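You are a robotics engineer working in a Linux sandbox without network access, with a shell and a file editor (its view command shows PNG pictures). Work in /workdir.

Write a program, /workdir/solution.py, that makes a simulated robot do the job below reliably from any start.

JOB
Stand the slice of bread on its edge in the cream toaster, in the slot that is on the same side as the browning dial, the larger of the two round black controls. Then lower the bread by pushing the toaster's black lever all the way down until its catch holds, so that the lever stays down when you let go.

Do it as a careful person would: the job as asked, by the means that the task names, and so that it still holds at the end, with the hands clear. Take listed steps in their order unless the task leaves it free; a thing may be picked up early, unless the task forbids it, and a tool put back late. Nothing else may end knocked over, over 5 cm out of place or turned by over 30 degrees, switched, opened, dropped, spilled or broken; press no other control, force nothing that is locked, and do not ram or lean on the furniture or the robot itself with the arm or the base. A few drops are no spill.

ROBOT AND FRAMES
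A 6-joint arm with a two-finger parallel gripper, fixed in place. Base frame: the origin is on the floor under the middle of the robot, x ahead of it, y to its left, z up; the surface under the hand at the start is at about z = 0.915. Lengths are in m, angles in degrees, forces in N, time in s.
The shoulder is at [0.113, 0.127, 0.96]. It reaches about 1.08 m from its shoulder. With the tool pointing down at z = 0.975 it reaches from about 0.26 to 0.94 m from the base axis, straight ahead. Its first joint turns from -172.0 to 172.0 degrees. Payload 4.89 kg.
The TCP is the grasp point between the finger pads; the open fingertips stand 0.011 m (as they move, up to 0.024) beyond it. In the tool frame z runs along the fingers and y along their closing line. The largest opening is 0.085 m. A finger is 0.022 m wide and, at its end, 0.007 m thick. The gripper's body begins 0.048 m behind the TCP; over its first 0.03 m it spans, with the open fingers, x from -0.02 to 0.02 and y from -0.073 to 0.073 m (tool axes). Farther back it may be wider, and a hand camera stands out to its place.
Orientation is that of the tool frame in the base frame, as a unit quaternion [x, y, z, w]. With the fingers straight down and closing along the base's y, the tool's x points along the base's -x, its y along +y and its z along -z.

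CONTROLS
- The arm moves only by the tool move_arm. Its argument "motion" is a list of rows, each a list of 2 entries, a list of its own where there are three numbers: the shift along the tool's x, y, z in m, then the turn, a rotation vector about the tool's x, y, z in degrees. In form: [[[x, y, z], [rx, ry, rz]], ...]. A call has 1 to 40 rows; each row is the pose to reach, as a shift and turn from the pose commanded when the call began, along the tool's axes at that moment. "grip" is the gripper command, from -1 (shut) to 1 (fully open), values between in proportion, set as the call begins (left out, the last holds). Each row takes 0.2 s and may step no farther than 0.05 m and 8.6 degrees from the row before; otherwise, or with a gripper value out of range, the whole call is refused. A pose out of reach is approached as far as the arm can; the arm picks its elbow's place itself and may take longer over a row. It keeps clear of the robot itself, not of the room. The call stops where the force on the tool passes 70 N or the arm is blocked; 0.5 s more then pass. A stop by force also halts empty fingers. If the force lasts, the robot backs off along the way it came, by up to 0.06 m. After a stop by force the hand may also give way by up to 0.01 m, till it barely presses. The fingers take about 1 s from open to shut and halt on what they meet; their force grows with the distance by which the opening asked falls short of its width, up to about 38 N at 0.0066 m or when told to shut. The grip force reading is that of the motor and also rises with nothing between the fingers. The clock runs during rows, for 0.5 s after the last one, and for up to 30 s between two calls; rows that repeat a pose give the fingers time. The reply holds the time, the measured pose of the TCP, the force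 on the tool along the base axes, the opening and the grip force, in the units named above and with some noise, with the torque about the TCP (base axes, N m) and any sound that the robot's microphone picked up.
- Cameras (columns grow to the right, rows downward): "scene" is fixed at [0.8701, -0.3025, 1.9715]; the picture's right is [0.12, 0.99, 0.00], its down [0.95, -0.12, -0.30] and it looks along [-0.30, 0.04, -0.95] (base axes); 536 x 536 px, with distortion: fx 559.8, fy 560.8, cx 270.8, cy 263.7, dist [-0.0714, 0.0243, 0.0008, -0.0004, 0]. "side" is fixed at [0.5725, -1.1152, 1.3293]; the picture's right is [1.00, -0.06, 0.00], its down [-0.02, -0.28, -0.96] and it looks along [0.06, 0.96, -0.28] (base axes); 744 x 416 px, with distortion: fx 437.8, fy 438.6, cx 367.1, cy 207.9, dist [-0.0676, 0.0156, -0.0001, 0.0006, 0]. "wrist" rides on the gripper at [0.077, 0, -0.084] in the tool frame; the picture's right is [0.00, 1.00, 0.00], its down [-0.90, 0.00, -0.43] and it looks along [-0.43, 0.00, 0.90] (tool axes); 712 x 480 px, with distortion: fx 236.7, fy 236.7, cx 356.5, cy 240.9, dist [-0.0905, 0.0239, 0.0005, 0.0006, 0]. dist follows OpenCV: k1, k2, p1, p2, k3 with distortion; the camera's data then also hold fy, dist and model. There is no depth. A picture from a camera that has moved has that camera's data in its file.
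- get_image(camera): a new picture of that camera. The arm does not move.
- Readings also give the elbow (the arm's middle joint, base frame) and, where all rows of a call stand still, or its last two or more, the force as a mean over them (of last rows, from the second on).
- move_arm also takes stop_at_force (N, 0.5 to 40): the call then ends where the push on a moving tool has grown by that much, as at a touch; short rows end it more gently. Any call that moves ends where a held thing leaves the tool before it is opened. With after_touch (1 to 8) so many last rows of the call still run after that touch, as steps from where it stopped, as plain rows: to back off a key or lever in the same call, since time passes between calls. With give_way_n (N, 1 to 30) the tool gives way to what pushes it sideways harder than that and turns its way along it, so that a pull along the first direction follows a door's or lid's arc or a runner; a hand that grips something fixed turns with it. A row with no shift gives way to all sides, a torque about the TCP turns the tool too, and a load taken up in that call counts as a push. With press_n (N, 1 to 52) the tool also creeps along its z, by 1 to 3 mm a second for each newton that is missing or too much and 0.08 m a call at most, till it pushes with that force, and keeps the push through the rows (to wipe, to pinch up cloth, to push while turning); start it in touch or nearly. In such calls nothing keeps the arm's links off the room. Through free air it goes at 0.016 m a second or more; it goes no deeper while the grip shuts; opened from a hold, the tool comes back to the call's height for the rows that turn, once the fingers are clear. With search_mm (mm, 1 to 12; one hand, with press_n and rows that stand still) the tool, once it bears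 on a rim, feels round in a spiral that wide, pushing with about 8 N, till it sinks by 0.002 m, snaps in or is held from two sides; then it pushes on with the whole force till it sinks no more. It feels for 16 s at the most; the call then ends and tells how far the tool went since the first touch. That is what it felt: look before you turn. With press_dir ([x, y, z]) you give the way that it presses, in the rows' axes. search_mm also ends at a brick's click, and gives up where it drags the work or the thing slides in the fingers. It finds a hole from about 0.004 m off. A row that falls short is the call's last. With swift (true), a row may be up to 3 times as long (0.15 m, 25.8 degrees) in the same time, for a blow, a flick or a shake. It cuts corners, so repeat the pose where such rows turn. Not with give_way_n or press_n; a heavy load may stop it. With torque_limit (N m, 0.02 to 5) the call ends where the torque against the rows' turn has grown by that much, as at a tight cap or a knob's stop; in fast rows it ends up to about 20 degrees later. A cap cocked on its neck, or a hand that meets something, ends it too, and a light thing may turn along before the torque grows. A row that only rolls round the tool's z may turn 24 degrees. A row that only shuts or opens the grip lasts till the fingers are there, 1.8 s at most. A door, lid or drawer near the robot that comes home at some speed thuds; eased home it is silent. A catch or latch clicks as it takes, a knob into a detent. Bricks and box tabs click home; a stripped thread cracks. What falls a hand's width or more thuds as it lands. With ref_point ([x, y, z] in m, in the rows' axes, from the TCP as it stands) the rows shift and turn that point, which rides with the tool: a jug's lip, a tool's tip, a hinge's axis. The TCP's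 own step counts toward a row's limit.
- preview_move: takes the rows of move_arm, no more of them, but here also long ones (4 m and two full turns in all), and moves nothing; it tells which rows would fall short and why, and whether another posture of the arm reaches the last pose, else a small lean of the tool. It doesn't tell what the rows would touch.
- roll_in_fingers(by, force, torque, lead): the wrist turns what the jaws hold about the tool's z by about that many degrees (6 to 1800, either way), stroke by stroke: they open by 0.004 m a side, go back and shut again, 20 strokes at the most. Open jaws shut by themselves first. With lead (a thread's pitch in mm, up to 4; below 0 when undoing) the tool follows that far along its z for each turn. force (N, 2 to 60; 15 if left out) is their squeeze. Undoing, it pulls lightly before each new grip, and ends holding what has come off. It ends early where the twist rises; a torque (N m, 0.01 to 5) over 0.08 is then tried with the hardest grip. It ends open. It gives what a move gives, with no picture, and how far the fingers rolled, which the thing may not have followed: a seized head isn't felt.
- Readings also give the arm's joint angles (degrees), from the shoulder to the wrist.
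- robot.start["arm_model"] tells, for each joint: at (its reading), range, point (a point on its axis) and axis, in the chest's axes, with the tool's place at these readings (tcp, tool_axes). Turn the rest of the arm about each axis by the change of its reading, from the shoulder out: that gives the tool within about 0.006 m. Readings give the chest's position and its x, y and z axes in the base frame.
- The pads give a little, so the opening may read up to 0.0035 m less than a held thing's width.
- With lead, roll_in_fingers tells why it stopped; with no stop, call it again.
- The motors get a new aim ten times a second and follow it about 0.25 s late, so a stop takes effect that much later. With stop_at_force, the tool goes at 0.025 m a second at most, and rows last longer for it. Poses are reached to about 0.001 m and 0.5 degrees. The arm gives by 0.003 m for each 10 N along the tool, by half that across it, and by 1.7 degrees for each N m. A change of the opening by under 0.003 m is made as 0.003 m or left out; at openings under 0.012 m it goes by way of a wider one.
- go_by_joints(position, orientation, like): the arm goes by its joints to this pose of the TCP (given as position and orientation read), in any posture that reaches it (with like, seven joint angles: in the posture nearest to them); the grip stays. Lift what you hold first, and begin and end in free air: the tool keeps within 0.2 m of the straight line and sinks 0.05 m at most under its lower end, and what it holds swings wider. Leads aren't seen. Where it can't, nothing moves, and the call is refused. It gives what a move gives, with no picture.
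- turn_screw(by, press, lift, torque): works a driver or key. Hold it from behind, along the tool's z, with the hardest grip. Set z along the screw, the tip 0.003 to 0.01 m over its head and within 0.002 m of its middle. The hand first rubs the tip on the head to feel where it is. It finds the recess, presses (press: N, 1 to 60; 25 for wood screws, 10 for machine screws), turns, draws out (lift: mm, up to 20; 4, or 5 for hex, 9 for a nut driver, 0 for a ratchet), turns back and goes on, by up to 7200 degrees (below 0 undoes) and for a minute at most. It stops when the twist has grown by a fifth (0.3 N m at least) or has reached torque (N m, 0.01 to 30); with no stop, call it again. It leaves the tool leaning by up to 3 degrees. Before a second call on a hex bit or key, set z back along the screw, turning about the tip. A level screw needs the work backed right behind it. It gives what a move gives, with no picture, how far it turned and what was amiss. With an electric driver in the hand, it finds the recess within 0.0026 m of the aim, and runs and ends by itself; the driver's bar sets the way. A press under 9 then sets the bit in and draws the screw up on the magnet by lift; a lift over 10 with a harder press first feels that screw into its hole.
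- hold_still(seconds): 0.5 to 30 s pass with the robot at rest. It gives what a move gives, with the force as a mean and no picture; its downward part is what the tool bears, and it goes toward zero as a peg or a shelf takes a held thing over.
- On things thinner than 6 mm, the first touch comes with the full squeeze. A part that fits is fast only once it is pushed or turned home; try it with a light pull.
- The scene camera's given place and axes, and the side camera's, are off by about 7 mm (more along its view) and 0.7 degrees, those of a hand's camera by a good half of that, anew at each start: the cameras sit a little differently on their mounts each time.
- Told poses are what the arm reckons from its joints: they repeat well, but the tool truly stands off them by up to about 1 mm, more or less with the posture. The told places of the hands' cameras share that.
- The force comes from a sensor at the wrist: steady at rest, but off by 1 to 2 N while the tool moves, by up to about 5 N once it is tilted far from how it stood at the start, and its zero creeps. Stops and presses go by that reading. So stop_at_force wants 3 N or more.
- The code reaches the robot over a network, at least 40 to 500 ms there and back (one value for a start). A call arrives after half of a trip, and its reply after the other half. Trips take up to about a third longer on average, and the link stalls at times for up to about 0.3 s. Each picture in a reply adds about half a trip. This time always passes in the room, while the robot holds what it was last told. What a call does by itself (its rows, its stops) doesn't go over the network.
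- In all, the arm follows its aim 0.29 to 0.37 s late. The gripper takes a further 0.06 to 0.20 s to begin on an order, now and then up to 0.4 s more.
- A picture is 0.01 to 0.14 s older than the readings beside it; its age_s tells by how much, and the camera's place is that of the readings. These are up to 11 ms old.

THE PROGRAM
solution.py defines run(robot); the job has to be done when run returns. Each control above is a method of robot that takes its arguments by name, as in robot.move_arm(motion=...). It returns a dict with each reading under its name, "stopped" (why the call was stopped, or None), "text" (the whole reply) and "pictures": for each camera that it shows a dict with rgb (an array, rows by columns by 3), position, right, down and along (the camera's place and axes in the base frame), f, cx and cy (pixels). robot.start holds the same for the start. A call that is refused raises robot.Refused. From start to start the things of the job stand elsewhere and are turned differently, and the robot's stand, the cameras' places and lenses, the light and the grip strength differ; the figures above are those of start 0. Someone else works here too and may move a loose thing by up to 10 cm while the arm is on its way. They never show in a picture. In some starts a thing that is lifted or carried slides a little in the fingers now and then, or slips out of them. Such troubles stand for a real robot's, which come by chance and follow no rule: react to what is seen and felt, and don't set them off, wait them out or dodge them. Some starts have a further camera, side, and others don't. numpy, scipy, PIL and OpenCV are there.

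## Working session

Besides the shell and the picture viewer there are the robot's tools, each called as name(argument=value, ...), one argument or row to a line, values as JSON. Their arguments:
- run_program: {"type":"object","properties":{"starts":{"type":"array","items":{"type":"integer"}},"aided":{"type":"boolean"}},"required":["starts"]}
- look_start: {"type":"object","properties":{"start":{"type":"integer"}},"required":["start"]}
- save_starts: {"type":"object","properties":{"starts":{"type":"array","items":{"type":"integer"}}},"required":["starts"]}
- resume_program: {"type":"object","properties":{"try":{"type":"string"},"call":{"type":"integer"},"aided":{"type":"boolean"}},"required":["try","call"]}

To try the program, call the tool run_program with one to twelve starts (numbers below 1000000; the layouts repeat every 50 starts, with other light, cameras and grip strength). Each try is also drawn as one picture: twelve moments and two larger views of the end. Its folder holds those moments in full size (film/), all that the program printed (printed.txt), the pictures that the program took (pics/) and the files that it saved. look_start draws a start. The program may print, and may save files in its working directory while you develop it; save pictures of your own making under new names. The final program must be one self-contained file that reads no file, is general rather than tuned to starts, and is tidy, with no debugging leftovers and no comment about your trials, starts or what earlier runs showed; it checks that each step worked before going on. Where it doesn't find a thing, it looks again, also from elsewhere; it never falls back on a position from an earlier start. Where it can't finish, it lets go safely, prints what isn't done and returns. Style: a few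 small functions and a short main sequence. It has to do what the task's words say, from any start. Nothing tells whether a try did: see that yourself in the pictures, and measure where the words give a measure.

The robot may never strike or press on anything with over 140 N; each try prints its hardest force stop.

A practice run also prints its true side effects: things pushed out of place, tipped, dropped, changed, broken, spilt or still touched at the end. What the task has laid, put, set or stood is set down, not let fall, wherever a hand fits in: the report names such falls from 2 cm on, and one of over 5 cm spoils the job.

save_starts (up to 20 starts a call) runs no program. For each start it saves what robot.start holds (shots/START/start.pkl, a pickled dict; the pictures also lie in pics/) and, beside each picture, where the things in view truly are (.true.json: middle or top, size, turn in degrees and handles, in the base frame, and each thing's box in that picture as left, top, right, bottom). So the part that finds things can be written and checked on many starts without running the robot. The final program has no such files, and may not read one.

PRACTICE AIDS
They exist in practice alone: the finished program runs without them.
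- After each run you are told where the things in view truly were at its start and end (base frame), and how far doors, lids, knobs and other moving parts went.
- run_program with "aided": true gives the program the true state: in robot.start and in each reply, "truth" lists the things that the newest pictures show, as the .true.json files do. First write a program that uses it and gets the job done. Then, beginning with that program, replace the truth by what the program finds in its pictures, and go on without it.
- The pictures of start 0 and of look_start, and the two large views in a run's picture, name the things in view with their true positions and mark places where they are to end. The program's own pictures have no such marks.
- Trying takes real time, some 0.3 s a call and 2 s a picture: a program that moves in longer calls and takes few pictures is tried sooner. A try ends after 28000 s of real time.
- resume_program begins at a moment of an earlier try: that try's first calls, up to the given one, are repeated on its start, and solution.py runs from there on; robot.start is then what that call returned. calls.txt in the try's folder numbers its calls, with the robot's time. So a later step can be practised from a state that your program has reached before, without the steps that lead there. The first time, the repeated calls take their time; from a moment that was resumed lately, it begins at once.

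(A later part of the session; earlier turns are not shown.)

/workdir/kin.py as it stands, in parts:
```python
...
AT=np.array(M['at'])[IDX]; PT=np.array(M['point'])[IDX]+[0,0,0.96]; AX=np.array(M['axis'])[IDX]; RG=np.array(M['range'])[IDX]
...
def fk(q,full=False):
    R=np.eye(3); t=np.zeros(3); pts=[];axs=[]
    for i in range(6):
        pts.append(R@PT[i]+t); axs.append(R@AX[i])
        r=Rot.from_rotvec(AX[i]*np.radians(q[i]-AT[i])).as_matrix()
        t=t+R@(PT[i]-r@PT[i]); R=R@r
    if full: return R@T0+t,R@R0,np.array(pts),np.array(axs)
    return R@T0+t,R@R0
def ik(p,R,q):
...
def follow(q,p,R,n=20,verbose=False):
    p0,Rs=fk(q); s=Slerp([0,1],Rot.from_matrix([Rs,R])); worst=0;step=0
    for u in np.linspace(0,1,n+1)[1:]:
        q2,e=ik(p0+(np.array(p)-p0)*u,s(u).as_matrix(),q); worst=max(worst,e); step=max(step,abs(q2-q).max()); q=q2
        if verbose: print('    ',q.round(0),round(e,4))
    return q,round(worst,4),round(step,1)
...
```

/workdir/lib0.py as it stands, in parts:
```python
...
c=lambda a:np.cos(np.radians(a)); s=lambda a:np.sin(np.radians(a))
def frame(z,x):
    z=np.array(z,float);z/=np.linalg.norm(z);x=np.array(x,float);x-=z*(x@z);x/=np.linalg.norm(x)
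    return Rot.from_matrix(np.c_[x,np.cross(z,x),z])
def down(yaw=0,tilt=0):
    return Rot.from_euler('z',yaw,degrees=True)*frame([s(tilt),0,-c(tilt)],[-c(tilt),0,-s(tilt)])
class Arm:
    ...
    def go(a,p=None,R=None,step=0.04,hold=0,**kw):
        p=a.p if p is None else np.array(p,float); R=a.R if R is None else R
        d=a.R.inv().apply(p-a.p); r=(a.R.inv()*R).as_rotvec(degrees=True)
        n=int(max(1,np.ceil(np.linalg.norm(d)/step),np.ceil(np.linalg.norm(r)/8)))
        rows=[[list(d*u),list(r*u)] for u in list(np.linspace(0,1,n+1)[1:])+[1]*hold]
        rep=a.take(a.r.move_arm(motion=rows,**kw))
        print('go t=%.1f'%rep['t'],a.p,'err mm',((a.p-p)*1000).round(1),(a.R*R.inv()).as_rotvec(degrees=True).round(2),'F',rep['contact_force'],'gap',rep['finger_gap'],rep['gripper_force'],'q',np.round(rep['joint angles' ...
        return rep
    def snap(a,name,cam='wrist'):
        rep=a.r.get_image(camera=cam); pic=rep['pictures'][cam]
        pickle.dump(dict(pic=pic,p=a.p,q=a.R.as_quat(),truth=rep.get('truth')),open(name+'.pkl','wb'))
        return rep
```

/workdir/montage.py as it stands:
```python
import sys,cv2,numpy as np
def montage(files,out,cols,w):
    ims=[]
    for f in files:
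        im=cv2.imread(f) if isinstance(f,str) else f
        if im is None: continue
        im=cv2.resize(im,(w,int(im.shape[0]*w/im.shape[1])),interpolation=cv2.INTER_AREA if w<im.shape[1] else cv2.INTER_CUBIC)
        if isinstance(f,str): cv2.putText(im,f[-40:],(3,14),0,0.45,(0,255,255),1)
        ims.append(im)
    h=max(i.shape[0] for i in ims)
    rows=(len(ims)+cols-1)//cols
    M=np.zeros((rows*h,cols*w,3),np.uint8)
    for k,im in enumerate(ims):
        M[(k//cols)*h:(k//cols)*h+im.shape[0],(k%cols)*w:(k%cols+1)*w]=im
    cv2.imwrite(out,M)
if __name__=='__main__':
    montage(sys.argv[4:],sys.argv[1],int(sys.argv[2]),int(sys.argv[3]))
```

```bash
cd /workdir; ls runs/003_start0 runs/003_start0/pics; python3 montage.py m1.png 3 660 $(ls runs/003_start0/pics/*.png | grep -v 000_)
```

```text
runs/003_start0:
b0.pkl
b1.pkl
b2.pkl
calls.txt
e1.pkl
e2.pkl
e3.pkl
e3s.pkl
film
film.png
front.pkl
pics
printed.txt
solution.py
top1.pkl
top2.pkl
top3.pkl
top4.pkl
top5.pkl

runs/003_start0/pics:
000_scene.json
000_scene.png
000_side.json
000_side.png
000_wrist.json
000_wrist.png
002_wrist.json
002_wrist.png
004_wrist.json
004_wrist.png
007_wrist.json
007_wrist.png
009_wrist.json
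009_wrist.png
012_wrist.json
012_wrist.png
014_wrist.json
014_wrist.png
016_wrist.json
016_wrist.png
019_wrist.json
019_wrist.png
021_wrist.json
021_wrist.png
023_wrist.json
023_wrist.png
025_wrist.json
025_wrist.png
028_wrist.json
028_wrist.png
029_side.json
029_side.png
```

View /workdir/m1.png

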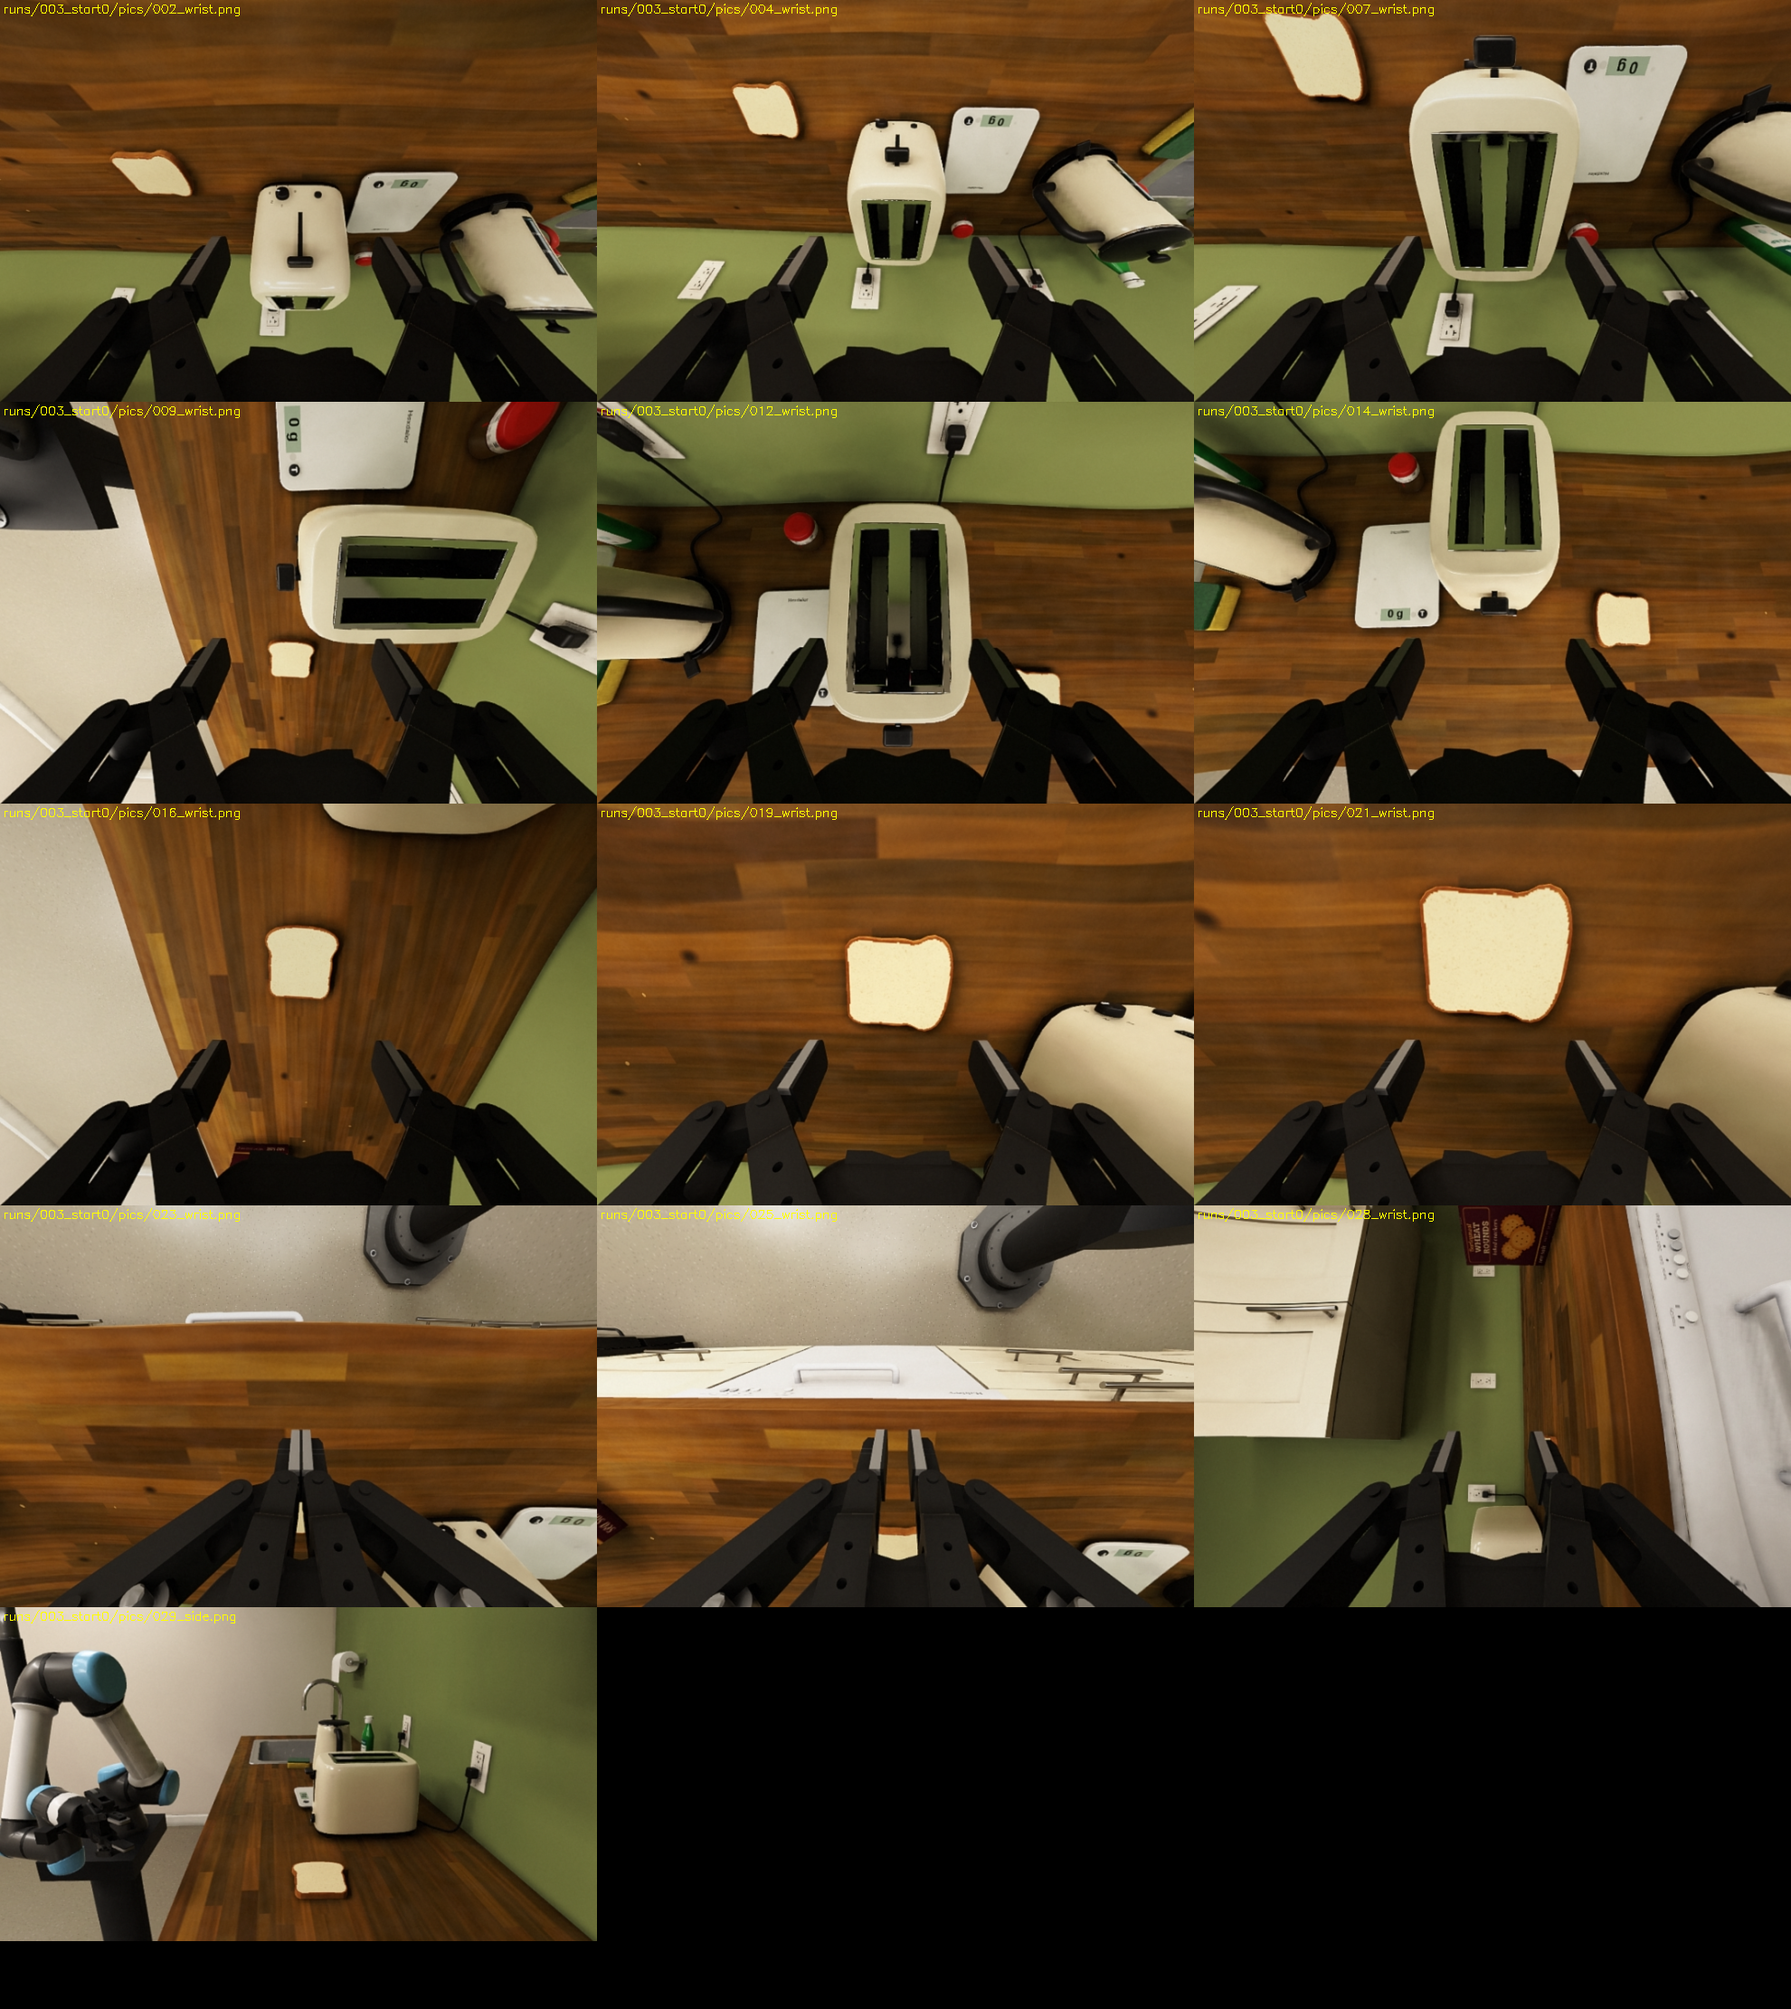

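```bash
cd /workdir; cat > vis.py <<'E'
import pickle,json,numpy as np,cv2
np.set_printoptions(precision=4,suppress=True,linewidth=200)
def K(p): return np.array([[p['f'],0,p['cx']],[0,p.get('fy',p['f']),p['cy']],[0,0,1.]])
def A(p): return np.array([p['right'],p['down'],p['along']])
def rays(p,px):
    u=cv2.undistortPointsIter(np.array(px,float).reshape(-1,1,2),K(p),np.array(p['dist']),None,None,(3,50,1e-9)).reshape(-1,2)
    return np.c_[u,np.ones(len(u))]@A(p)
def onplane(p,px,z,ax=2):
    r=rays(p,px); o=np.array(p['position']); return o+r*((z-o[ax])/r[:,ax])[:,None]
def proj(p,P):
    q=(np.array(P,float)-p['position'])@A(p).T
    x=q[...,0]/q[...,2];y=q[...,1]/q[...,2];k1,k2,p1,p2,k3=p['dist'];r=x*x+y*y;g=1+k1*r+k2*r*r
    return np.stack([p['f']*(x*g+2*p1*x*y+p2*(r+2*x*x))+p['cx'],p['fy']*(y*g+p1*(r+2*y*y)+2*p2*x*y)+p['cy']],-1)
def ortho(p,c,half,z,res):
    g=np.arange(-half,half,res); X,Y=np.meshgrid(c[0]+g,c[1]+g,indexing='ij')
    m=proj(p,np.stack([X,Y,X*0+z],-1)).astype(np.float32)
    return cv2.remap(p['rgb'],m[...,0],m[...,1],cv2.INTER_LINEAR)
def load(f):
    p=json.load(open(f[:-4]+'.json')); p['rgb']=cv2.imread(f)[...,::-1].copy()
    for k in ('position','right','down','along','dist'): p[k]=np.array(p[k])
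    return p
def tri(obs):
    M=np.zeros((3,3));b=np.zeros(3)
    for p,px in obs:
        r=rays(p,[px])[0];r/=np.linalg.norm(r);N=np.eye(3)-np.outer(r,r);M+=N;b+=N@p['position']
    return np.linalg.solve(M,b)
E
cat > v1.py <<'E'
from vis import *
from montage import montage
D='runs/003_start0/'
P={n:pickle.load(open(D+n+'.pkl','rb'))['pic'] for n in 'front top1 top2 top3 top4 top5 b0 b1 b2 e1 e2 e3'.split()}
k=712/606.67
def px(x,y): return [(x%606.67)*k,(y%408.2)*k]
print('near right',tri([(P['top1'],px(875,204)),(P['top2'],px(1454,134)),(P['top3'],px(339,637)),(P['top4'],px(966,703)),(P['top5'],px(1567,560))]))
print('near left',tri([(P['top1'],px(946,204)),(P['top2'],px(1583,134)),(P['top3'],px(347,546)),(P['top4'],px(860,704)),(P['top5'],px(1471,560))]))
print('far right',tri([(P['top1'],px(882,264)),(P['top2'],px(1481,276)),(P['top3'],px(492,639)),(P['top4'],px(961,530)),(P['top5'],px(1558,431))]))
print('edge',onplane(P['e1'],[px(100,1349),px(300,1345),px(500,1350)],0.915))
print('wall',onplane(P['top4'],[px(700,514),px(1100,513)],0.915))
print('cab',onplane(P['e3'],[px(1423,1460),px(1440,1250)],1.03,0))
S=lambda i,n:load(f'shots/{i}/pics/000_{n}.png')
k2=744/640
print('cab corner', tri([(S(1,'side'),[(1093-640)*k2,146*k2]),(P['e3'],px(1423,1460))]))
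ims=[ortho(P[n],[0.79,-0.26],0.16,1.11,0.0005)[...,::-1] for n in ('top1','top2','top5')]
ims+=[ortho(P[n],[0.664,-0.519],0.08,0.928,0.00025)[...,::-1] for n in ('b0','b1','b2')]
montage(ims,'m1.png',3,640)
E
python3 v1.py; head -c 1500 runs/003_start0/printed.txt
```

```text
near right [ 0.7256 -0.3131  1.1045]
near left [ 0.7249 -0.2082  1.1059]
far right [ 0.9194 -0.3167  1.1014]
edge [[ 0.3801 -0.7399  0.915 ]
 [ 0.3817 -0.5236  0.915 ]
 [ 0.3813 -0.3079  0.915 ]]
wall [[ 1.0899  0.2507  0.915 ]
 [ 1.0933 -0.7116  0.915 ]]
cab [[ 1.03   -0.5783  1.4463]
 [ 1.03   -1.7048  1.471 ]]
cab corner [ 0.7584 -0.5821  1.3202]
[{'name': 'slice of bread', 'centre': [0.664, -0.519, 0.922], 'corners': [[0.717, -0.476, 0.925], [0.62, -0.467, 0.922], [0.618, -0.57, 0.926], [0.707, -0.573, 0.925]], 'top_z': 0.928}, {'name': 'right toaster slot', 'top': [0.817, -0.288, 1.035], 'size': [0.159, 0.026], 'yaw': 0.0}, {'name': 'toaster lever', 'centre': [0.786, -0.26, 1.041], 'handles': [[0.667, -0.26, 1.078]], 'moves': 'slides', 'axis': [0.0, 0.0, -1.0], 'now': -0.0, 'shut_open': [0.0, 0.076]}]
go t=2.5 [ 0.5168 -0.2602  1.1203] err mm [-0.2 -0.2  0.3] [ 0.39  0.2  -0.13] F [0.9, -0.9, 0.2] gap 0.0851 0.0 q [-56. -10.   0. 112. 119.  66. -52.] None 
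t: 2.5
position: [0.5168, -0.2602, 1.1203]
orientation: [0.002, 0.966, 0.003, 0.257]
contact_force: [0.9, -0.9, 0.2]
torque: [0.06, 0.15, 0.0]
finger_gap: 0.0851
gripper_force: 0.0
joint angles: [-56.1, -10.2, 0.0, 111.7, 119.0, 65.5, -52.2]
elbow: [0.024, 0.0661, 1.3779]
joints allow a turn about the tool's z of: [220.0, -120.0]
chest position: [0.0002, 0.0, 0.9599]
chest axes: [[1.0, -0.0001, -0.0001], [0.0001, 1.0, 0.0001], [0.0001, -0.0001, 1.0]] ['stopped', 'text', 't', 'position', 'orientation', 'contact_force', 'torque', 'finger_gap', 'gripper_force', 'joint angles', 'elbow', "joints allow a turn about the tool's z of", 'chest position', 'chest axes', 'truth', 'pictures'] []
taken ['stopped', 'text', 'taken', 'truth', 'pictures']
go t=4.7 [ 0.6166 -0.2583  1.2597] err mm [-0.4  1.7 -0.3] [-0.42 -0.28  0.39] F [0.3, -0.2, 0.0] gap 0.0851 0.1 q [-43.   6.   0
```

View /workdir/m1.png

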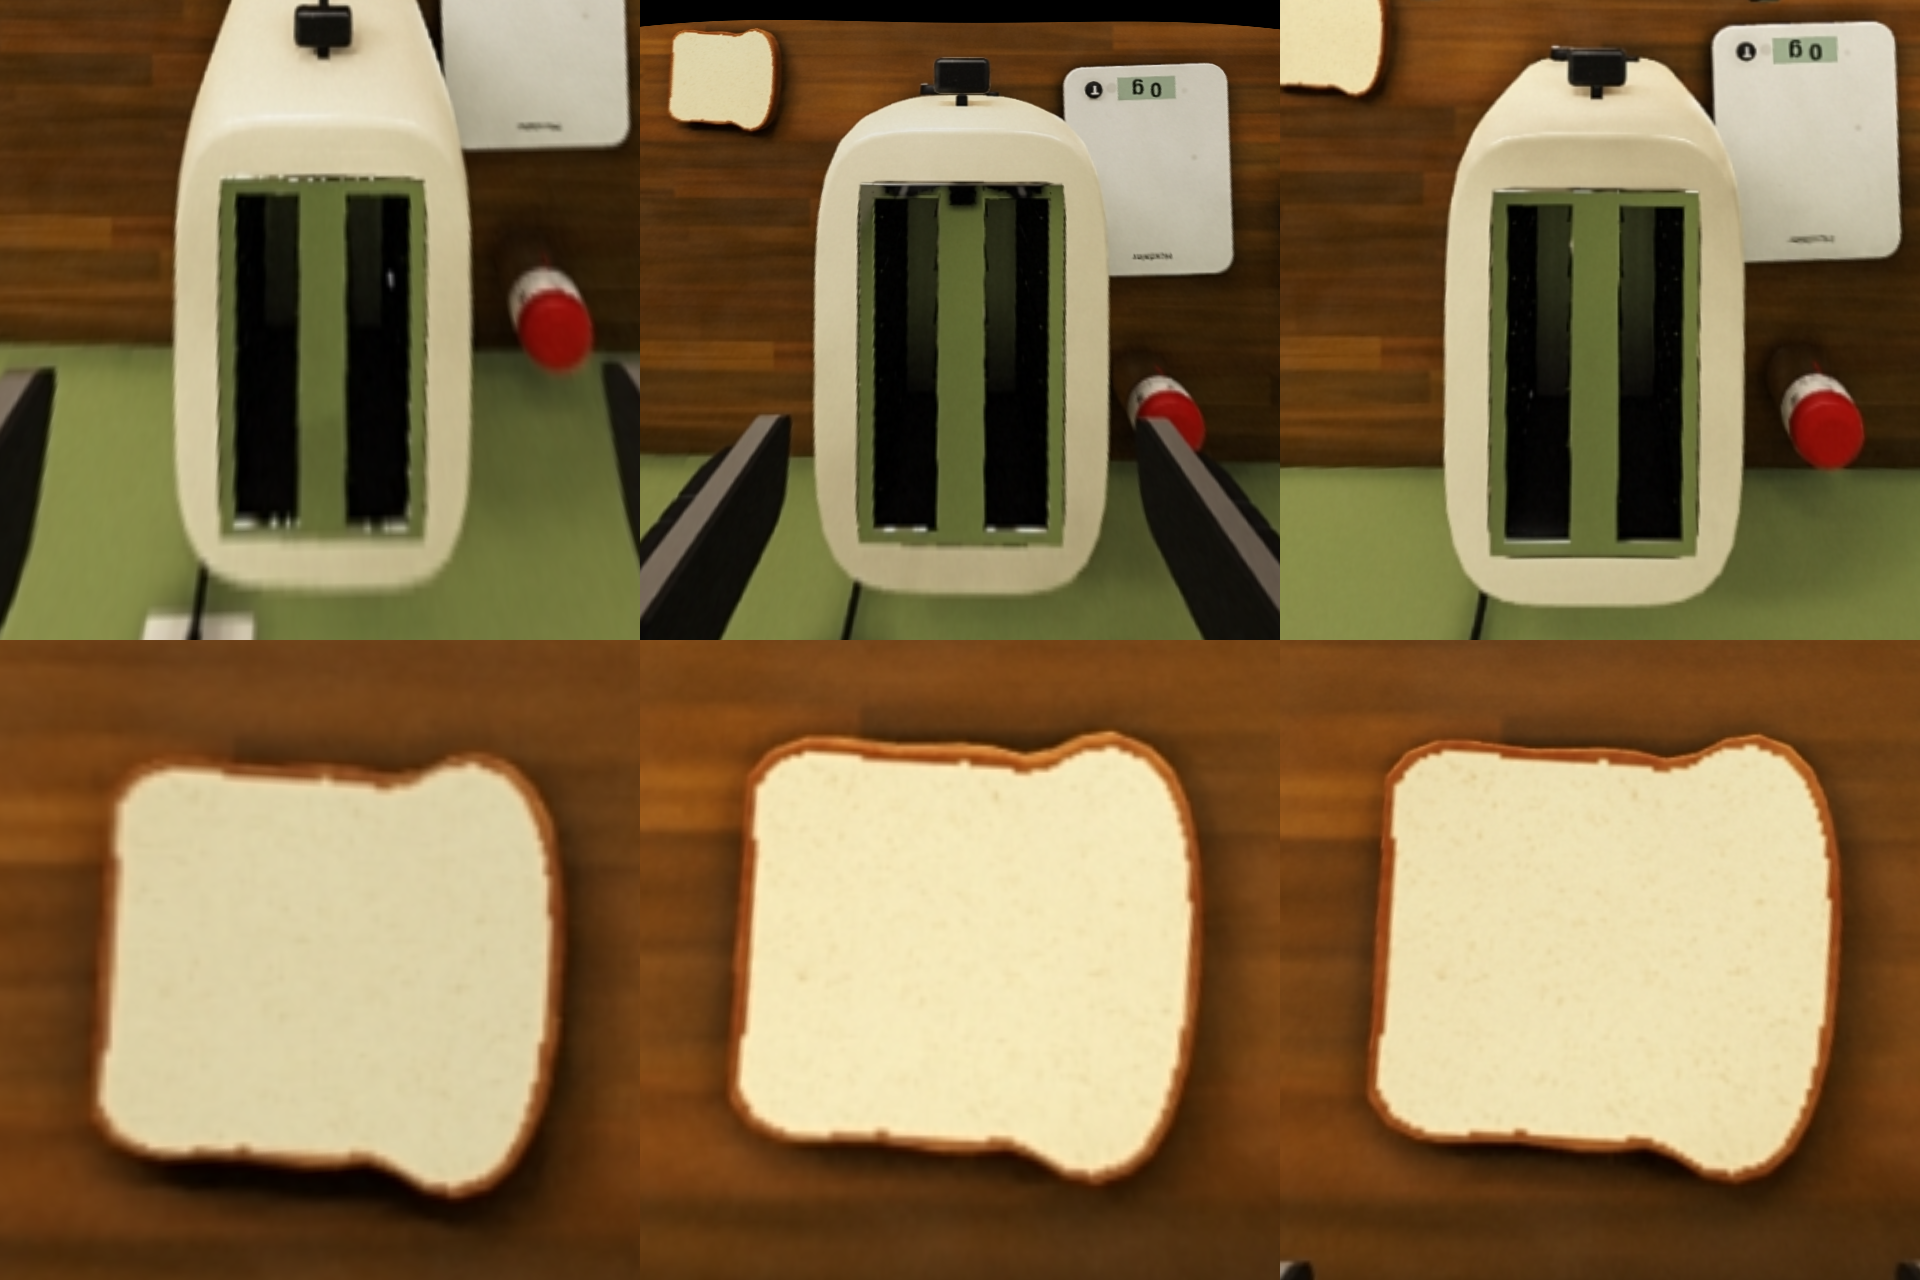

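```bash
cd /workdir; cat >> lib0.py <<'E'
def bread(a,cam='scene'):
    rep=a.r.get_image(camera=cam)
    for t in rep['truth']:
        if 'bread' in t['name']:
            k=np.array(t['corners']); e=k[0]-k[1]
            print('   BREAD',t['centre'],t['top_z'],'yaw',round(np.degrees(np.arctan2(e[1],e[0])),1),t['corners'])
            return np.array(t['centre'])
    print('   no bread')
E
sed -i "s/,'q',np.round(rep\['joint angles'\])//" lib0.py
cat lib0.py > solution.py; cat >> solution.py <<'E'
def run(robot):
    a=Arm(robot)
    b=bread(a)
    R=down(-35,30)
    tip=np.array([0.011,0,0.020])
    a.go(b+[0,0,0.06]-R.apply(tip),R,grip=0.1)
    a.go(b+[0,0,0.016]-R.apply(tip),R,hold=3)
    a.go(b+[0,0,-0.004]-R.apply(tip),R,step=0.001,stop_at_force=3)
    print(a.last['text'])
    print(robot.hold_still(seconds=0.5)['contact_force'])
    a.snap('touch'); bread(a,'side')
    for i in range(2):
        a.go(a.p+[-0.06,0,0],step=0.01,press_n=4,press_dir=list(a.R.inv().apply([0,0,-1])))
        print(robot.hold_still(seconds=0.5)['contact_force'])
        bread(a,'side')
    print(a.last['text'])
    for ang in (25,-20):
        T=a.p+a.R.apply(tip); R2=Rot.from_euler('z',ang,degrees=True)*a.R
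        a.go(T-R2.apply(tip),R2,step=0.01,press_n=4,press_dir=list(a.R.inv().apply([0,0,-1])))
        print(robot.hold_still(seconds=0.5)['contact_force'])
        bread(a,'side')
    a.go(a.p+[-0.06,0,0],step=0.01)
    print(robot.hold_still(seconds=0.5)['contact_force'])
    bread(a,'side'); a.snap('touch2')
    a.go(a.p+[0,0,0.06],hold=3)
E
```

```text
(no output)
```

run_program(
  starts=[0],
  aided=true,
)

```text
start 0: the program ran to its end; ended at 28 s after 24 calls; force stops 0; side effects: toaster lever was not taken as far as it goes; picture: runs/004_start0/film.png
truly, at the start (base frame, m): slice of bread middle [0.664, -0.519, 0.922]; right toaster slot top [0.817, -0.288, 1.035], turned 0.0 degrees; toaster lever middle [0.786, -0.26, 1.041], slid to -0.0 (shut 0.0, open 0.076)
truly, at the end (base frame, m): slice of bread middle [0.487, -0.518, 0.922]; right toaster slot top [0.817, -0.288, 1.035], turned 0.0 degrees; toaster lever middle [0.786, -0.26, 1.041], slid to -0.0 (shut 0.0, open 0.076); toaster browning dial middle [0.677, -0.29, 0.953], turned to 100.0 degrees (shut 0.0, open 250.0); toaster middle [0.817, -0.26, 1.01], turned -90.0 degrees; kitchen scale tare button middle [0.676, -0.123, 0.934], slid to -0.0 (shut 0.0, open 0.002)
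truly, parts that move: toaster lever slides from 0 (shut) to 76 (open) mm: -0 at the start, -0 to -0 on the way, -0 at the end; toaster browning dial turns from 0 (shut) to 250 (open) degrees: 100 at the start, 100 to 100 on the way, 100 at the end; kitchen scale tare button slides from 0 (shut) to 2 (open) mm: -0 at the start, -0 to -0 on the way, -0 at the end
ntation: [0.292, 0.92, -0.079, 0.248]
contact_force: [1.0, -0.1, 2.2]
torque: [0.01, 0.09, -0.07]
finger_gap: 0.0477
gripper_force: 0.1
joint angles: [-53.1, 34.5, 0.0, 87.3, 150.7, 81.1, -15.6]
elbow: [0.21, -0.1881, 1.3098]
joints allow a turn about the tool's z of: [190.0, -160.0]
chest position: [0.0001, 0.0001, 0.9599]
chest axes: [[1.0, 0.0, 0.0], [0.0, 1.0, 0.0], [0.0, 0.0, 1.0]]
[1.0, -0.2, 1.9]
   BREAD [0.664, -0.519, 0.921] 0.928 yaw -5.3 [[0.717, -0.476, 0.919], [0.62, -0.467, 0.922], [0.618, -0.57, 0.917], [0.707, -0.572, 0.918]]
go t=14.0 [ 0.6037 -0.518   0.9411] err mm [ 0.6  0.2 -1.2] [ 0.07 -0.14  0.04] F [2.9, -0.2, 2.8] gap 0.0477 0.6 None 
[2.7, -0.2, 2.8]
   BREAD [0.607, -0.519, 0.922] 0.931 yaw -5.9 [[0.66, -0.477, 0.922], [0.563, -0.467, 0.922], [0.56, -0.569, 0.917], [0.649, -0.572, 0.925]]
go t=17.1 [ 0.5438 -0.5178  0.9403] err mm [ 0.1  0.2 -0.8] [0. 0. 0.] F [3.6, -0.1, 4.1] gap 0.0477 0.3 None 
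[3.4, -0.2, 3.9]
   BREAD [0.548, -0.518, 0.921] 0.932 yaw -6.5 [[0.601, -0.477, 0.923], [0.505, -0.466, 0.922], [0.501, -0.568, 0.917], [0.59, -0.572, 0.925]]
t: 17.1
position: [0.5438, -0.5178, 0.9403]
orientation: [0.292, 0.92, -0.078, 0.249]
contact_force: [3.6, -0.1, 4.1]
torque: [0.02, 0.03, -0.09]
finger_gap: 0.0477
gripper_force: 0.3
joint angles: [-62.5, 24.7, 0.0, 103.6, 155.7, 76.5, -24.1]
elbow: [0.1481, -0.1542, 1.346]
joints allow a turn about the tool's z of: [200.0, -150.0]
chest position: [0.0001, 0.0002, 0.9599]
chest axes: [[1.0, 0.0, 0.0], [0.0, 1.0, -0.0001], [0.0, 0.0001, 1.0]]
go t=19.8 [ 0.5435 -0.5183  0.9402] err mm [-0.2 -0.3 -0.1] [ 0.11  0.23 -0.22] F [1.5, -1.3, 4.1] gap 0.0477 1.0 None 
[2.0, -1.0, 4.4]
   BREAD [0.547, -0.518, 0.921] 0.93 yaw -75.5 [[0.606, -0.553, 0.918], [0.582, -0.46, 0.921], [0.488, -0.484, 0.922], [0.521, -0.581, 0.918]]
go t=22.3 [ 0.5426 -0.518   0.9403] err mm [-0.9  0.1  0.1] [ 0.17 -0.1   0.39] F [1.0, -0.1, 2.8] gap 0.0477 1.0 None 
[0.9, 0.2, 2.8]
   BREAD [0.545, -0.518, 0.921] 0.93 yaw -88.8 [[0.594, -0.566, 0.925], [0.592, -0.47, 0.921], [0.495, -0.473, 0.922], [0.505, -0.575, 0.918]]
go t=25.4 [ 0.484  -0.5177  0.9406] err mm [1.4 0.3 0.3] [-0.09 -0.01 -0.16] F [2.8, -0.3, 2.8] gap 0.0477 0.4 None 
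[2.5, -0.3, 2.9]
   BREAD [0.488, -0.518, 0.921] 0.931 yaw -91.2 [[0.535, -0.568, 0.918], [0.537, -0.472, 0.922], [0.44, -0.47, 0.922], [0.446, -0.573, 0.918]]
go t=28.3 [ 0.4838 -0.5179  0.9996] err mm [-0.2 -0.2 -1. ] [0.04 0.14 0.02] F [0.3, -0.7, -0.5] gap 0.0474 0.1 None
```

```bash
cd /workdir; head -c 2600 $(ls -d runs/* | tail -1)/printed.txt
```

```text
   BREAD [0.664, -0.519, 0.922] 0.928 yaw -5.3 [[0.717, -0.476, 0.925], [0.62, -0.467, 0.922], [0.618, -0.57, 0.926], [0.707, -0.573, 0.925]]
go t=4.2 [ 0.6636 -0.5187  1.0045] err mm [-0.   0.  -0.3] [0.25 0.16 0.11] F [0.0, 0.0, -0.6] gap 0.0474 0.0 None 
go t=5.9 [ 0.6642 -0.519   0.9607] err mm [ 0.6 -0.3 -0.1] [-0.44 -0.35  0.23] F [1.1, -0.1, 0.3] gap 0.0474 0.1 None 
go t=10.7 [ 0.6631 -0.5182  0.9423] err mm [-0.5  0.5  1.5] [-0.13 -0.13 -0.23] F [1.0, -0.1, 2.2] gap 0.0477 0.1 None 
t: 10.7
position: [0.6631, -0.5182, 0.9423]
orientation: [0.292, 0.92, -0.079, 0.248]
contact_force: [1.0, -0.1, 2.2]
torque: [0.01, 0.09, -0.07]
finger_gap: 0.0477
gripper_force: 0.1
joint angles: [-53.1, 34.5, 0.0, 87.3, 150.7, 81.1, -15.6]
elbow: [0.21, -0.1881, 1.3098]
joints allow a turn about the tool's z of: [190.0, -160.0]
chest position: [0.0001, 0.0001, 0.9599]
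chest axes: [[1.0, 0.0, 0.0], [0.0, 1.0, 0.0], [0.0, 0.0, 1.0]]
[1.0, -0.2, 1.9]
   BREAD [0.664, -0.519, 0.921] 0.928 yaw -5.3 [[0.717, -0.476, 0.919], [0.62, -0.467, 0.922], [0.618, -0.57, 0.917], [0.707, -0.572, 0.918]]
go t=14.0 [ 0.6037 -0.518   0.9411] err mm [ 0.6  0.2 -1.2] [ 0.07 -0.14  0.04] F [2.9, -0.2, 2.8] gap 0.0477 0.6 None 
[2.7, -0.2, 2.8]
   BREAD [0.607, -0.519, 0.922] 0.931 yaw -5.9 [[0.66, -0.477, 0.922], [0.563, -0.467, 0.922], [0.56, -0.569, 0.917], [0.649, -0.572, 0.925]]
go t=17.1 [ 0.5438 -0.5178  0.9403] err mm [ 0.1  0.2 -0.8] [0. 0. 0.] F [3.6, -0.1, 4.1] gap 0.0477 0.3 None 
[3.4, -0.2, 3.9]
   BREAD [0.548, -0.518, 0.921] 0.932 yaw -6.5 [[0.601, -0.477, 0.923], [0.505, -0.466, 0.922], [0.501, -0.568, 0.917], [0.59, -0.572, 0.925]]
t: 17.1
position: [0.5438, -0.5178, 0.9403]
orientation: [0.292, 0.92, -0.078, 0.249]
contact_force: [3.6, -0.1, 4.1]
torque: [0.02, 0.03, -0.09]
finger_gap: 0.0477
gripper_force: 0.3
joint angles: [-62.5, 24.7, 0.0, 103.6, 155.7, 76.5, -24.1]
elbow: [0.1481, -0.1542, 1.346]
joints allow a turn about the tool's z of: [200.0, -150.0]
chest position: [0.0001, 0.0002, 0.9599]
chest axes: [[1.0, 0.0, 0.0], [0.0, 1.0, -0.0001], [0.0, 0.0001, 1.0]]
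go t=19.8 [ 0.5435 -0.5183  0.9402] err mm [-0.2 -0.3 -0.1] [ 0.11  0.23 -0.22] F [1.5, -1.3, 4.1] gap 0.0477 1.0 None 
[2.0, -1.0, 4.4]
   BREAD [0.547, -0.518, 0.921] 0.93 yaw -75.5 [[0.606, -0.553, 0.918], [0.582, -0.46, 0.921], [0.488, -0.484, 0.922], [0.521, -0.581, 0.918]]
go t=22.3 [ 0.5426 -0.518   0.9403] err mm [-0.9  0.1  0.1] [ 0.17 -0.1   0.39] F [1.0, -0.1, 2.8] gap 0.0477 1.0 None 
[0.9, 0.2, 2.8]
   BREAD [0.545, -0.518, 0.921] 0.93 yaw -88.8 [[0.594, -0.566, 0.925], [0.592, -0.47, 0.921]
```

```bash
cd /workdir; cat > k2.py <<'E'
from kin import *
c=lambda a:np.cos(np.radians(a)); s=lambda a:np.sin(np.radians(a))
def path(q,ways,ex,name):
    out=[]
    for p,R in ways:
        p0,Rs=fk(q); sl=Slerp([0,1],Rot.from_matrix([Rs,R])); worst=0;step=0;clear=9;q5=999;cab=9
        for u in np.linspace(0,1,21)[1:]:
            q2,e=ik(p0+(np.array(p)-p0)*u,sl(u).as_matrix(),q); worst=max(worst,e); step=max(step,abs(q2-q).max()); q=q2
            pts=fk(q,True)[2]; q5=min(q5,q[4])
            for w in pts[3:]:
                clear=min(clear,np.hypot(max(0,ex-w[0]),max(0,w[2]-0.915)))
        out.append('   q%s err %.3f step %.0f clear %.3f q5min %.0f'%(q.round(0).astype(int),worst,step,clear,q5))
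    print(name);print('\n'.join(out)); return q
if __name__=='__main__':
  a=40;by=-0.58
  for ex,sx,sy in ((0.38,0.817,-0.238),(0.48,0.917,-0.338)):
    q,_,_=follow(AT,[ex,by,1.1],frame([0,0,-1],[-1,0,0]))
    Rg=frame([c(a),-s(a),0],[-s(a),-c(a),0]); Ri=frame([s(a),0,-c(a)],[1,0,0]); D=frame([0,0,-1],[-1,0,0])
    Rm=frame([s(a),0,-c(a)],[0,1,0]); Rd=frame([s(a),0,-c(a)],[-1,0,0])
    path(q,[([ex+0.1,by,1.03],D),([ex-0.08,by+0.04,1.0],Rg),([ex-0.08,by+0.04,0.922],Rg),([ex-0.035,by,0.922],Rg),([ex+0.02,by,0.99],Rg),([ex+0.12,by+0.08,1.08],Rd),([ex+0.12,by+0.1,1.08],Rm),([ex+0.12,by+0.12,1.08],Ri),([sx-0.25,sy,1.25],Ri),([sx-0.02,sy,1.25],Ri),([sx-0.02,sy,1.14],Ri)],ex,str(ex))
E
python3 k2.py
cat lib0.py > solution.py; cat >> solution.py <<'E'
def run(robot):
    a=Arm(robot)
    b=bread(a); ex=0.381; by=-0.58
    R=down(-45,0)
    a.go(b+[0,0,0.08],R,grip=0.1)
    a.go(b+[0,0,0.034],R,hold=3)
    a.go(b+[0,0,0.016],R,step=0.002,stop_at_force=3)
    a.go([ex+0.1,by,a.p[2]],down(51),step=0.012,press_n=4)
    b=bread(a,'side'); a.snap('touch')
    a.go(a.p+[ex+0.017-b[0],by-b[1],0],step=0.01,press_n=4)
    a.go(a.p+[0,0,0.03]); a.go([ex+0.1,by,1.03],down()); a.snap('over'); b=bread(a,'side')
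    A=40; Rg=frame([c(A),-s(A),0],[-s(A),-c(A),0])
    corner=Rg.apply([-0.011,0,0.024])
    P=np.array([b[0]-0.027-corner[0],b[1]+0.007,0.922])
    a.go(P+[-0.045,0.03,0.08],Rg,grip=-0.2)
    a.go(P+[-0.045,0.03,0.0],Rg,hold=3); a.snap('pre'); a.snap('pres','side')
    a.go(P,Rg,stop_at_force=4); a.go(P,Rg,hold=3); a.snap('at')
    for w in (0.015,0.0135,0.0125,0.0115,0.010):
        a.go(grip=w/0.0425-1,hold=4); print(w); bread(a,'side')
        a.go(grip=0.021/0.0425-1,hold=3)
E
```

```text
0.38
   q[-65  30  68  98  90 -65] err 0.000 step 0 clear 0.257 q5min 90
   q[-102   41  126  257   28  -90] err 0.000 step 9 clear 0.190 q5min 28
   q[-102   53  123  267   28  -90] err 0.000 step 1 clear 0.189 q5min 28
   q[-95  54 115 260  35 -90] err 0.000 step 0 clear 0.144 q5min 28
   q[-87  45 115 251  43 -90] err 0.000 step 0 clear 0.116 q5min 36
   q[-74  13  97 123  52 -69] err 0.000 step 7 clear 0.121 q5min 44
   q[-73  10 100 124  52  21] err 0.000 step 5 clear 0.274 q5min 52
   q[-73   8 103 125  52 112] err 0.000 step 5 clear 0.274 q5min 52
   q[-53 -11  99 115  59 135] err 0.000 step 1 clear 0.282 q5min 52
   q[-35  19  68 122  69 152] err 0.000 step 2 clear 0.444 q5min 60
   q[-35  21  82 138  69 152] err 0.000 step 1 clear 0.334 q5min 69
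0.48
   q[-58  40  51  92  90 -58] err 0.000 step 1 clear 0.257 q5min 90
   q[-87  42 122 254  43 -90] err 0.000 step 9 clear 0.190 q5min 43
   q[-87  54 119 263  43 -90] err 0.000 step 1 clear 0.189 q5min 43
   q[-81  55 110 255  49 -90] err 0.000 step 0 clear 0.144 q5min 43
   q[-75  48 108 245  55 -90] err 0.000 step 1 clear 0.116 q5min 49
   q[-65  21  88 128  54 -58] err 0.000 step 6 clear 0.121 q5min 54
   q[-64  19  91 130  55  33] err 0.000 step 5 clear 0.274 q5min 54
   q[-63  17  94 131  55 124] err 0.000 step 5 clear 0.274 q5min 55
   q[-51   9  80 117  60 137] err 0.000 step 1 clear 0.282 q5min 55
   q[-37  43  31 108  68 150] err 0.000 step 4 clear 0.444 q5min 61
   q[-37  40  52 126  68 150] err 0.000 step 1 clear 0.334 q5min 68
```

run_program(
  starts=[0],
  aided=true,
)

```text
start 0: the program ran to its end; ended at 48 s after 34 calls; force stops 0; side effects: toaster lever was not taken as far as it goes; picture: runs/005_start0/film.png
truly, at the start (base frame, m): slice of bread middle [0.664, -0.519, 0.922]; right toaster slot top [0.817, -0.288, 1.035], turned 0.0 degrees; toaster lever middle [0.786, -0.26, 1.041], slid to -0.0 (shut 0.0, open 0.076)
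truly, at the end (base frame, m): slice of bread middle [0.425, -0.59, 0.921]; right toaster slot top [0.817, -0.288, 1.035], turned 0.0 degrees; toaster lever middle [0.786, -0.26, 1.041], slid to -0.0 (shut 0.0, open 0.076); dishwasher heat dry button middle [0.398, -0.717, 0.803], slid to -0.0 (shut 0.0, open 0.002); dishwasher normal button middle [0.398, -0.781, 0.803], slid to -0.0 (shut 0.0, open 0.002); dishwasher quick button middle [0.398, -0.803, 0.803], slid to -0.0 (shut 0.0, open 0.002); dishwasher start button middle [0.398, -0.826, 0.803], slid to -0.0 (shut 0.0, open 0.002); dishwasher cancel button middle [0.398, -0.846, 0.803], slid to -0.0 (shut 0.0, open 0.002); dishwasher door middle [0.438, -0.632, 0.503], turned to -0.0 degrees (shut 0.0, open 89.0); toaster browning dial middle [0.677, -0.29, 0.953], turned to 100.0 degrees (shut 0.0, open 250.0)
truly, parts that move: toaster lever slides from 0 (shut) to 76 (open) mm: -0 at the start, -0 to -0 on the way, -0 at the end; toaster browning dial turns from 0 (shut) to 250 (open) degrees: 100 at the start, 100 to 100 on the way, 100 at the end; kitchen scale tare button slides from 0 (shut) to 2 (open) mm: -0 at the start, -0 to -0 on the way, -0 at the end; dishwasher door turns from 0 (shut) to 89 (open) degrees: -0 at the start, -0 to -0 on the way, -0 at the end; toaster cancel button slides from 0 (shut) to 2 (open) mm: -0 at the start, -0 to -0 on the way, -0 at the end; dishwasher heat dry button slides from 0 (shut) to 2 (open) mm: -0 at the start, -0 to -0 on the way, -0 at the end; dishwasher normal button slides from 0 (shut) to 2 (open) mm: -0 at the start, -0 to -0 on the way, -0 at the end; dishwasher quick button slides from 0 (shut) to 2 (open) mm: -0 at the start, -0 to -0 on the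 way, -0 at the end
rr mm [ 0.   0.4 -0.7] [-0.11  0.23  0.23] F [0.3, 0.1, 0.1] gap 0.0474 0.1 None 
   BREAD [0.399, -0.581, 0.92] 0.929 yaw -86.8 [[0.453, -0.623, 0.926], [0.448, -0.534, 0.925], [0.352, -0.532, 0.916], [0.357, -0.634, 0.918]]
go t=22.0 [ 0.3014 -0.5433  1.002 ] err mm [-0.1  0.7  0. ] [ 0.07 -0.15  0.01] F [2.6, 0.9, 0.1] gap 0.0344 0.1 None 
go t=23.9 [ 0.3019 -0.5444  0.9217] err mm [ 0.4 -0.4 -0.3] [-0.04 -0.11  0.12] F [2.9, 0.7, 0.7] gap 0.0344 0.2 None 
go t=27.0 [ 0.3465 -0.5743  0.9219] err mm [-0.  -0.3 -0.1] [ 0.08  0.4  -0.31] F [2.5, 0.9, 0.2] gap 0.0344 0.0 None 
go t=28.5 [ 0.3462 -0.574   0.9222] err mm [-0.3  0.   0.2] [-0.   -0.18  0.2 ] F [2.3, 1.0, 0.2] gap 0.0344 0.0 None 
go t=30.7 [ 0.3462 -0.574   0.9221] err mm [ 0.   0.  -0.1] [0. 0. 0.] F [2.3, 0.8, 0.2] gap 0.0152 0.0 None 
0.015
   BREAD [0.425, -0.59, 0.921] 0.928 yaw -79.6 [[0.484, -0.624, 0.926], [0.468, -0.537, 0.925], [0.372, -0.548, 0.924], [0.384, -0.645, 0.922]]
go t=32.5 [ 0.3462 -0.574   0.9221] err mm [0. 0. 0.] [0. 0. 0.] F [2.3, 0.8, 0.3] gap 0.0211 0.1 None 
go t=34.5 [ 0.3462 -0.574   0.9221] err mm [0. 0. 0.] [0. 0. 0.] F [2.4, 0.9, 0.1] gap 0.0133 0.0 None 
0.0135
   BREAD [0.425, -0.59, 0.922] 0.928 yaw -79.6 [[0.484, -0.624, 0.926], [0.468, -0.537, 0.925], [0.372, -0.548, 0.925], [0.384, -0.644, 0.922]]
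go t=36.5 [ 0.3462 -0.574   0.9221] err mm [0. 0. 0.] [0. 0. 0.] F [2.3, 0.9, 0.2] gap 0.0211 0.2 None 
go t=38.6 [ 0.3462 -0.574   0.9221] err mm [0. 0. 0.] [0. 0. 0.] F [2.4, 0.6, 0.1] gap 0.0126 0.0 None 
0.0125
   BREAD [0.425, -0.59, 0.922] 0.929 yaw -79.6 [[0.484, -0.624, 0.926], [0.468, -0.537, 0.925], [0.372, -0.548, 0.919], [0.384, -0.644, 0.922]]
go t=40.5 [ 0.3462 -0.574   0.9221] err mm [0. 0. 0.] [0. 0. 0.] F [2.4, 0.9, 0.2] gap 0.0215 0.1 None 
go t=42.4 [ 0.3462 -0.574   0.9221] err mm [0. 0. 0.] [0. 0. 0.] F [2.5, 1.0, 0.2] gap 0.0115 0.2 None 
0.0115
   BREAD [0.425, -0.59, 0.922] 0.928 yaw -79.6 [[0.484, -0.624, 0.926], [0.468, -0.537, 0.925], [0.372, -0.548, 0.919], [0.384, -0.644, 0.922]]
go t=44.2 [ 0.3462 -0.574   0.9221] err mm [0. 0. 0.] [0. 0. 0.] F [2.4, 1.0, 0.2] gap 0.0215 0.1 None 
go t=46.4 [ 0.3462 -0.574   0.9221] err mm [0. 0. 0.] [0. 0. 0.] F [2.3, 0.9, 0.1] gap 0.0104 0.1 None 
0.01
   BREAD [0.425, -0.59, 0.922] 0.928 yaw -79.6 [[0.484, -0.624, 0.926], [0.468, -0.537, 0.925], [0.372, -0.548, 0.919], [0.384, -0.644, 0.922]]
go t=48.4 [ 0.3462 -0.574   0.9221] err mm [0. 0. 0.] [0. 0. 0.] F [2.3, 0.9, 0.2] gap 0.0204 0.0 None
```

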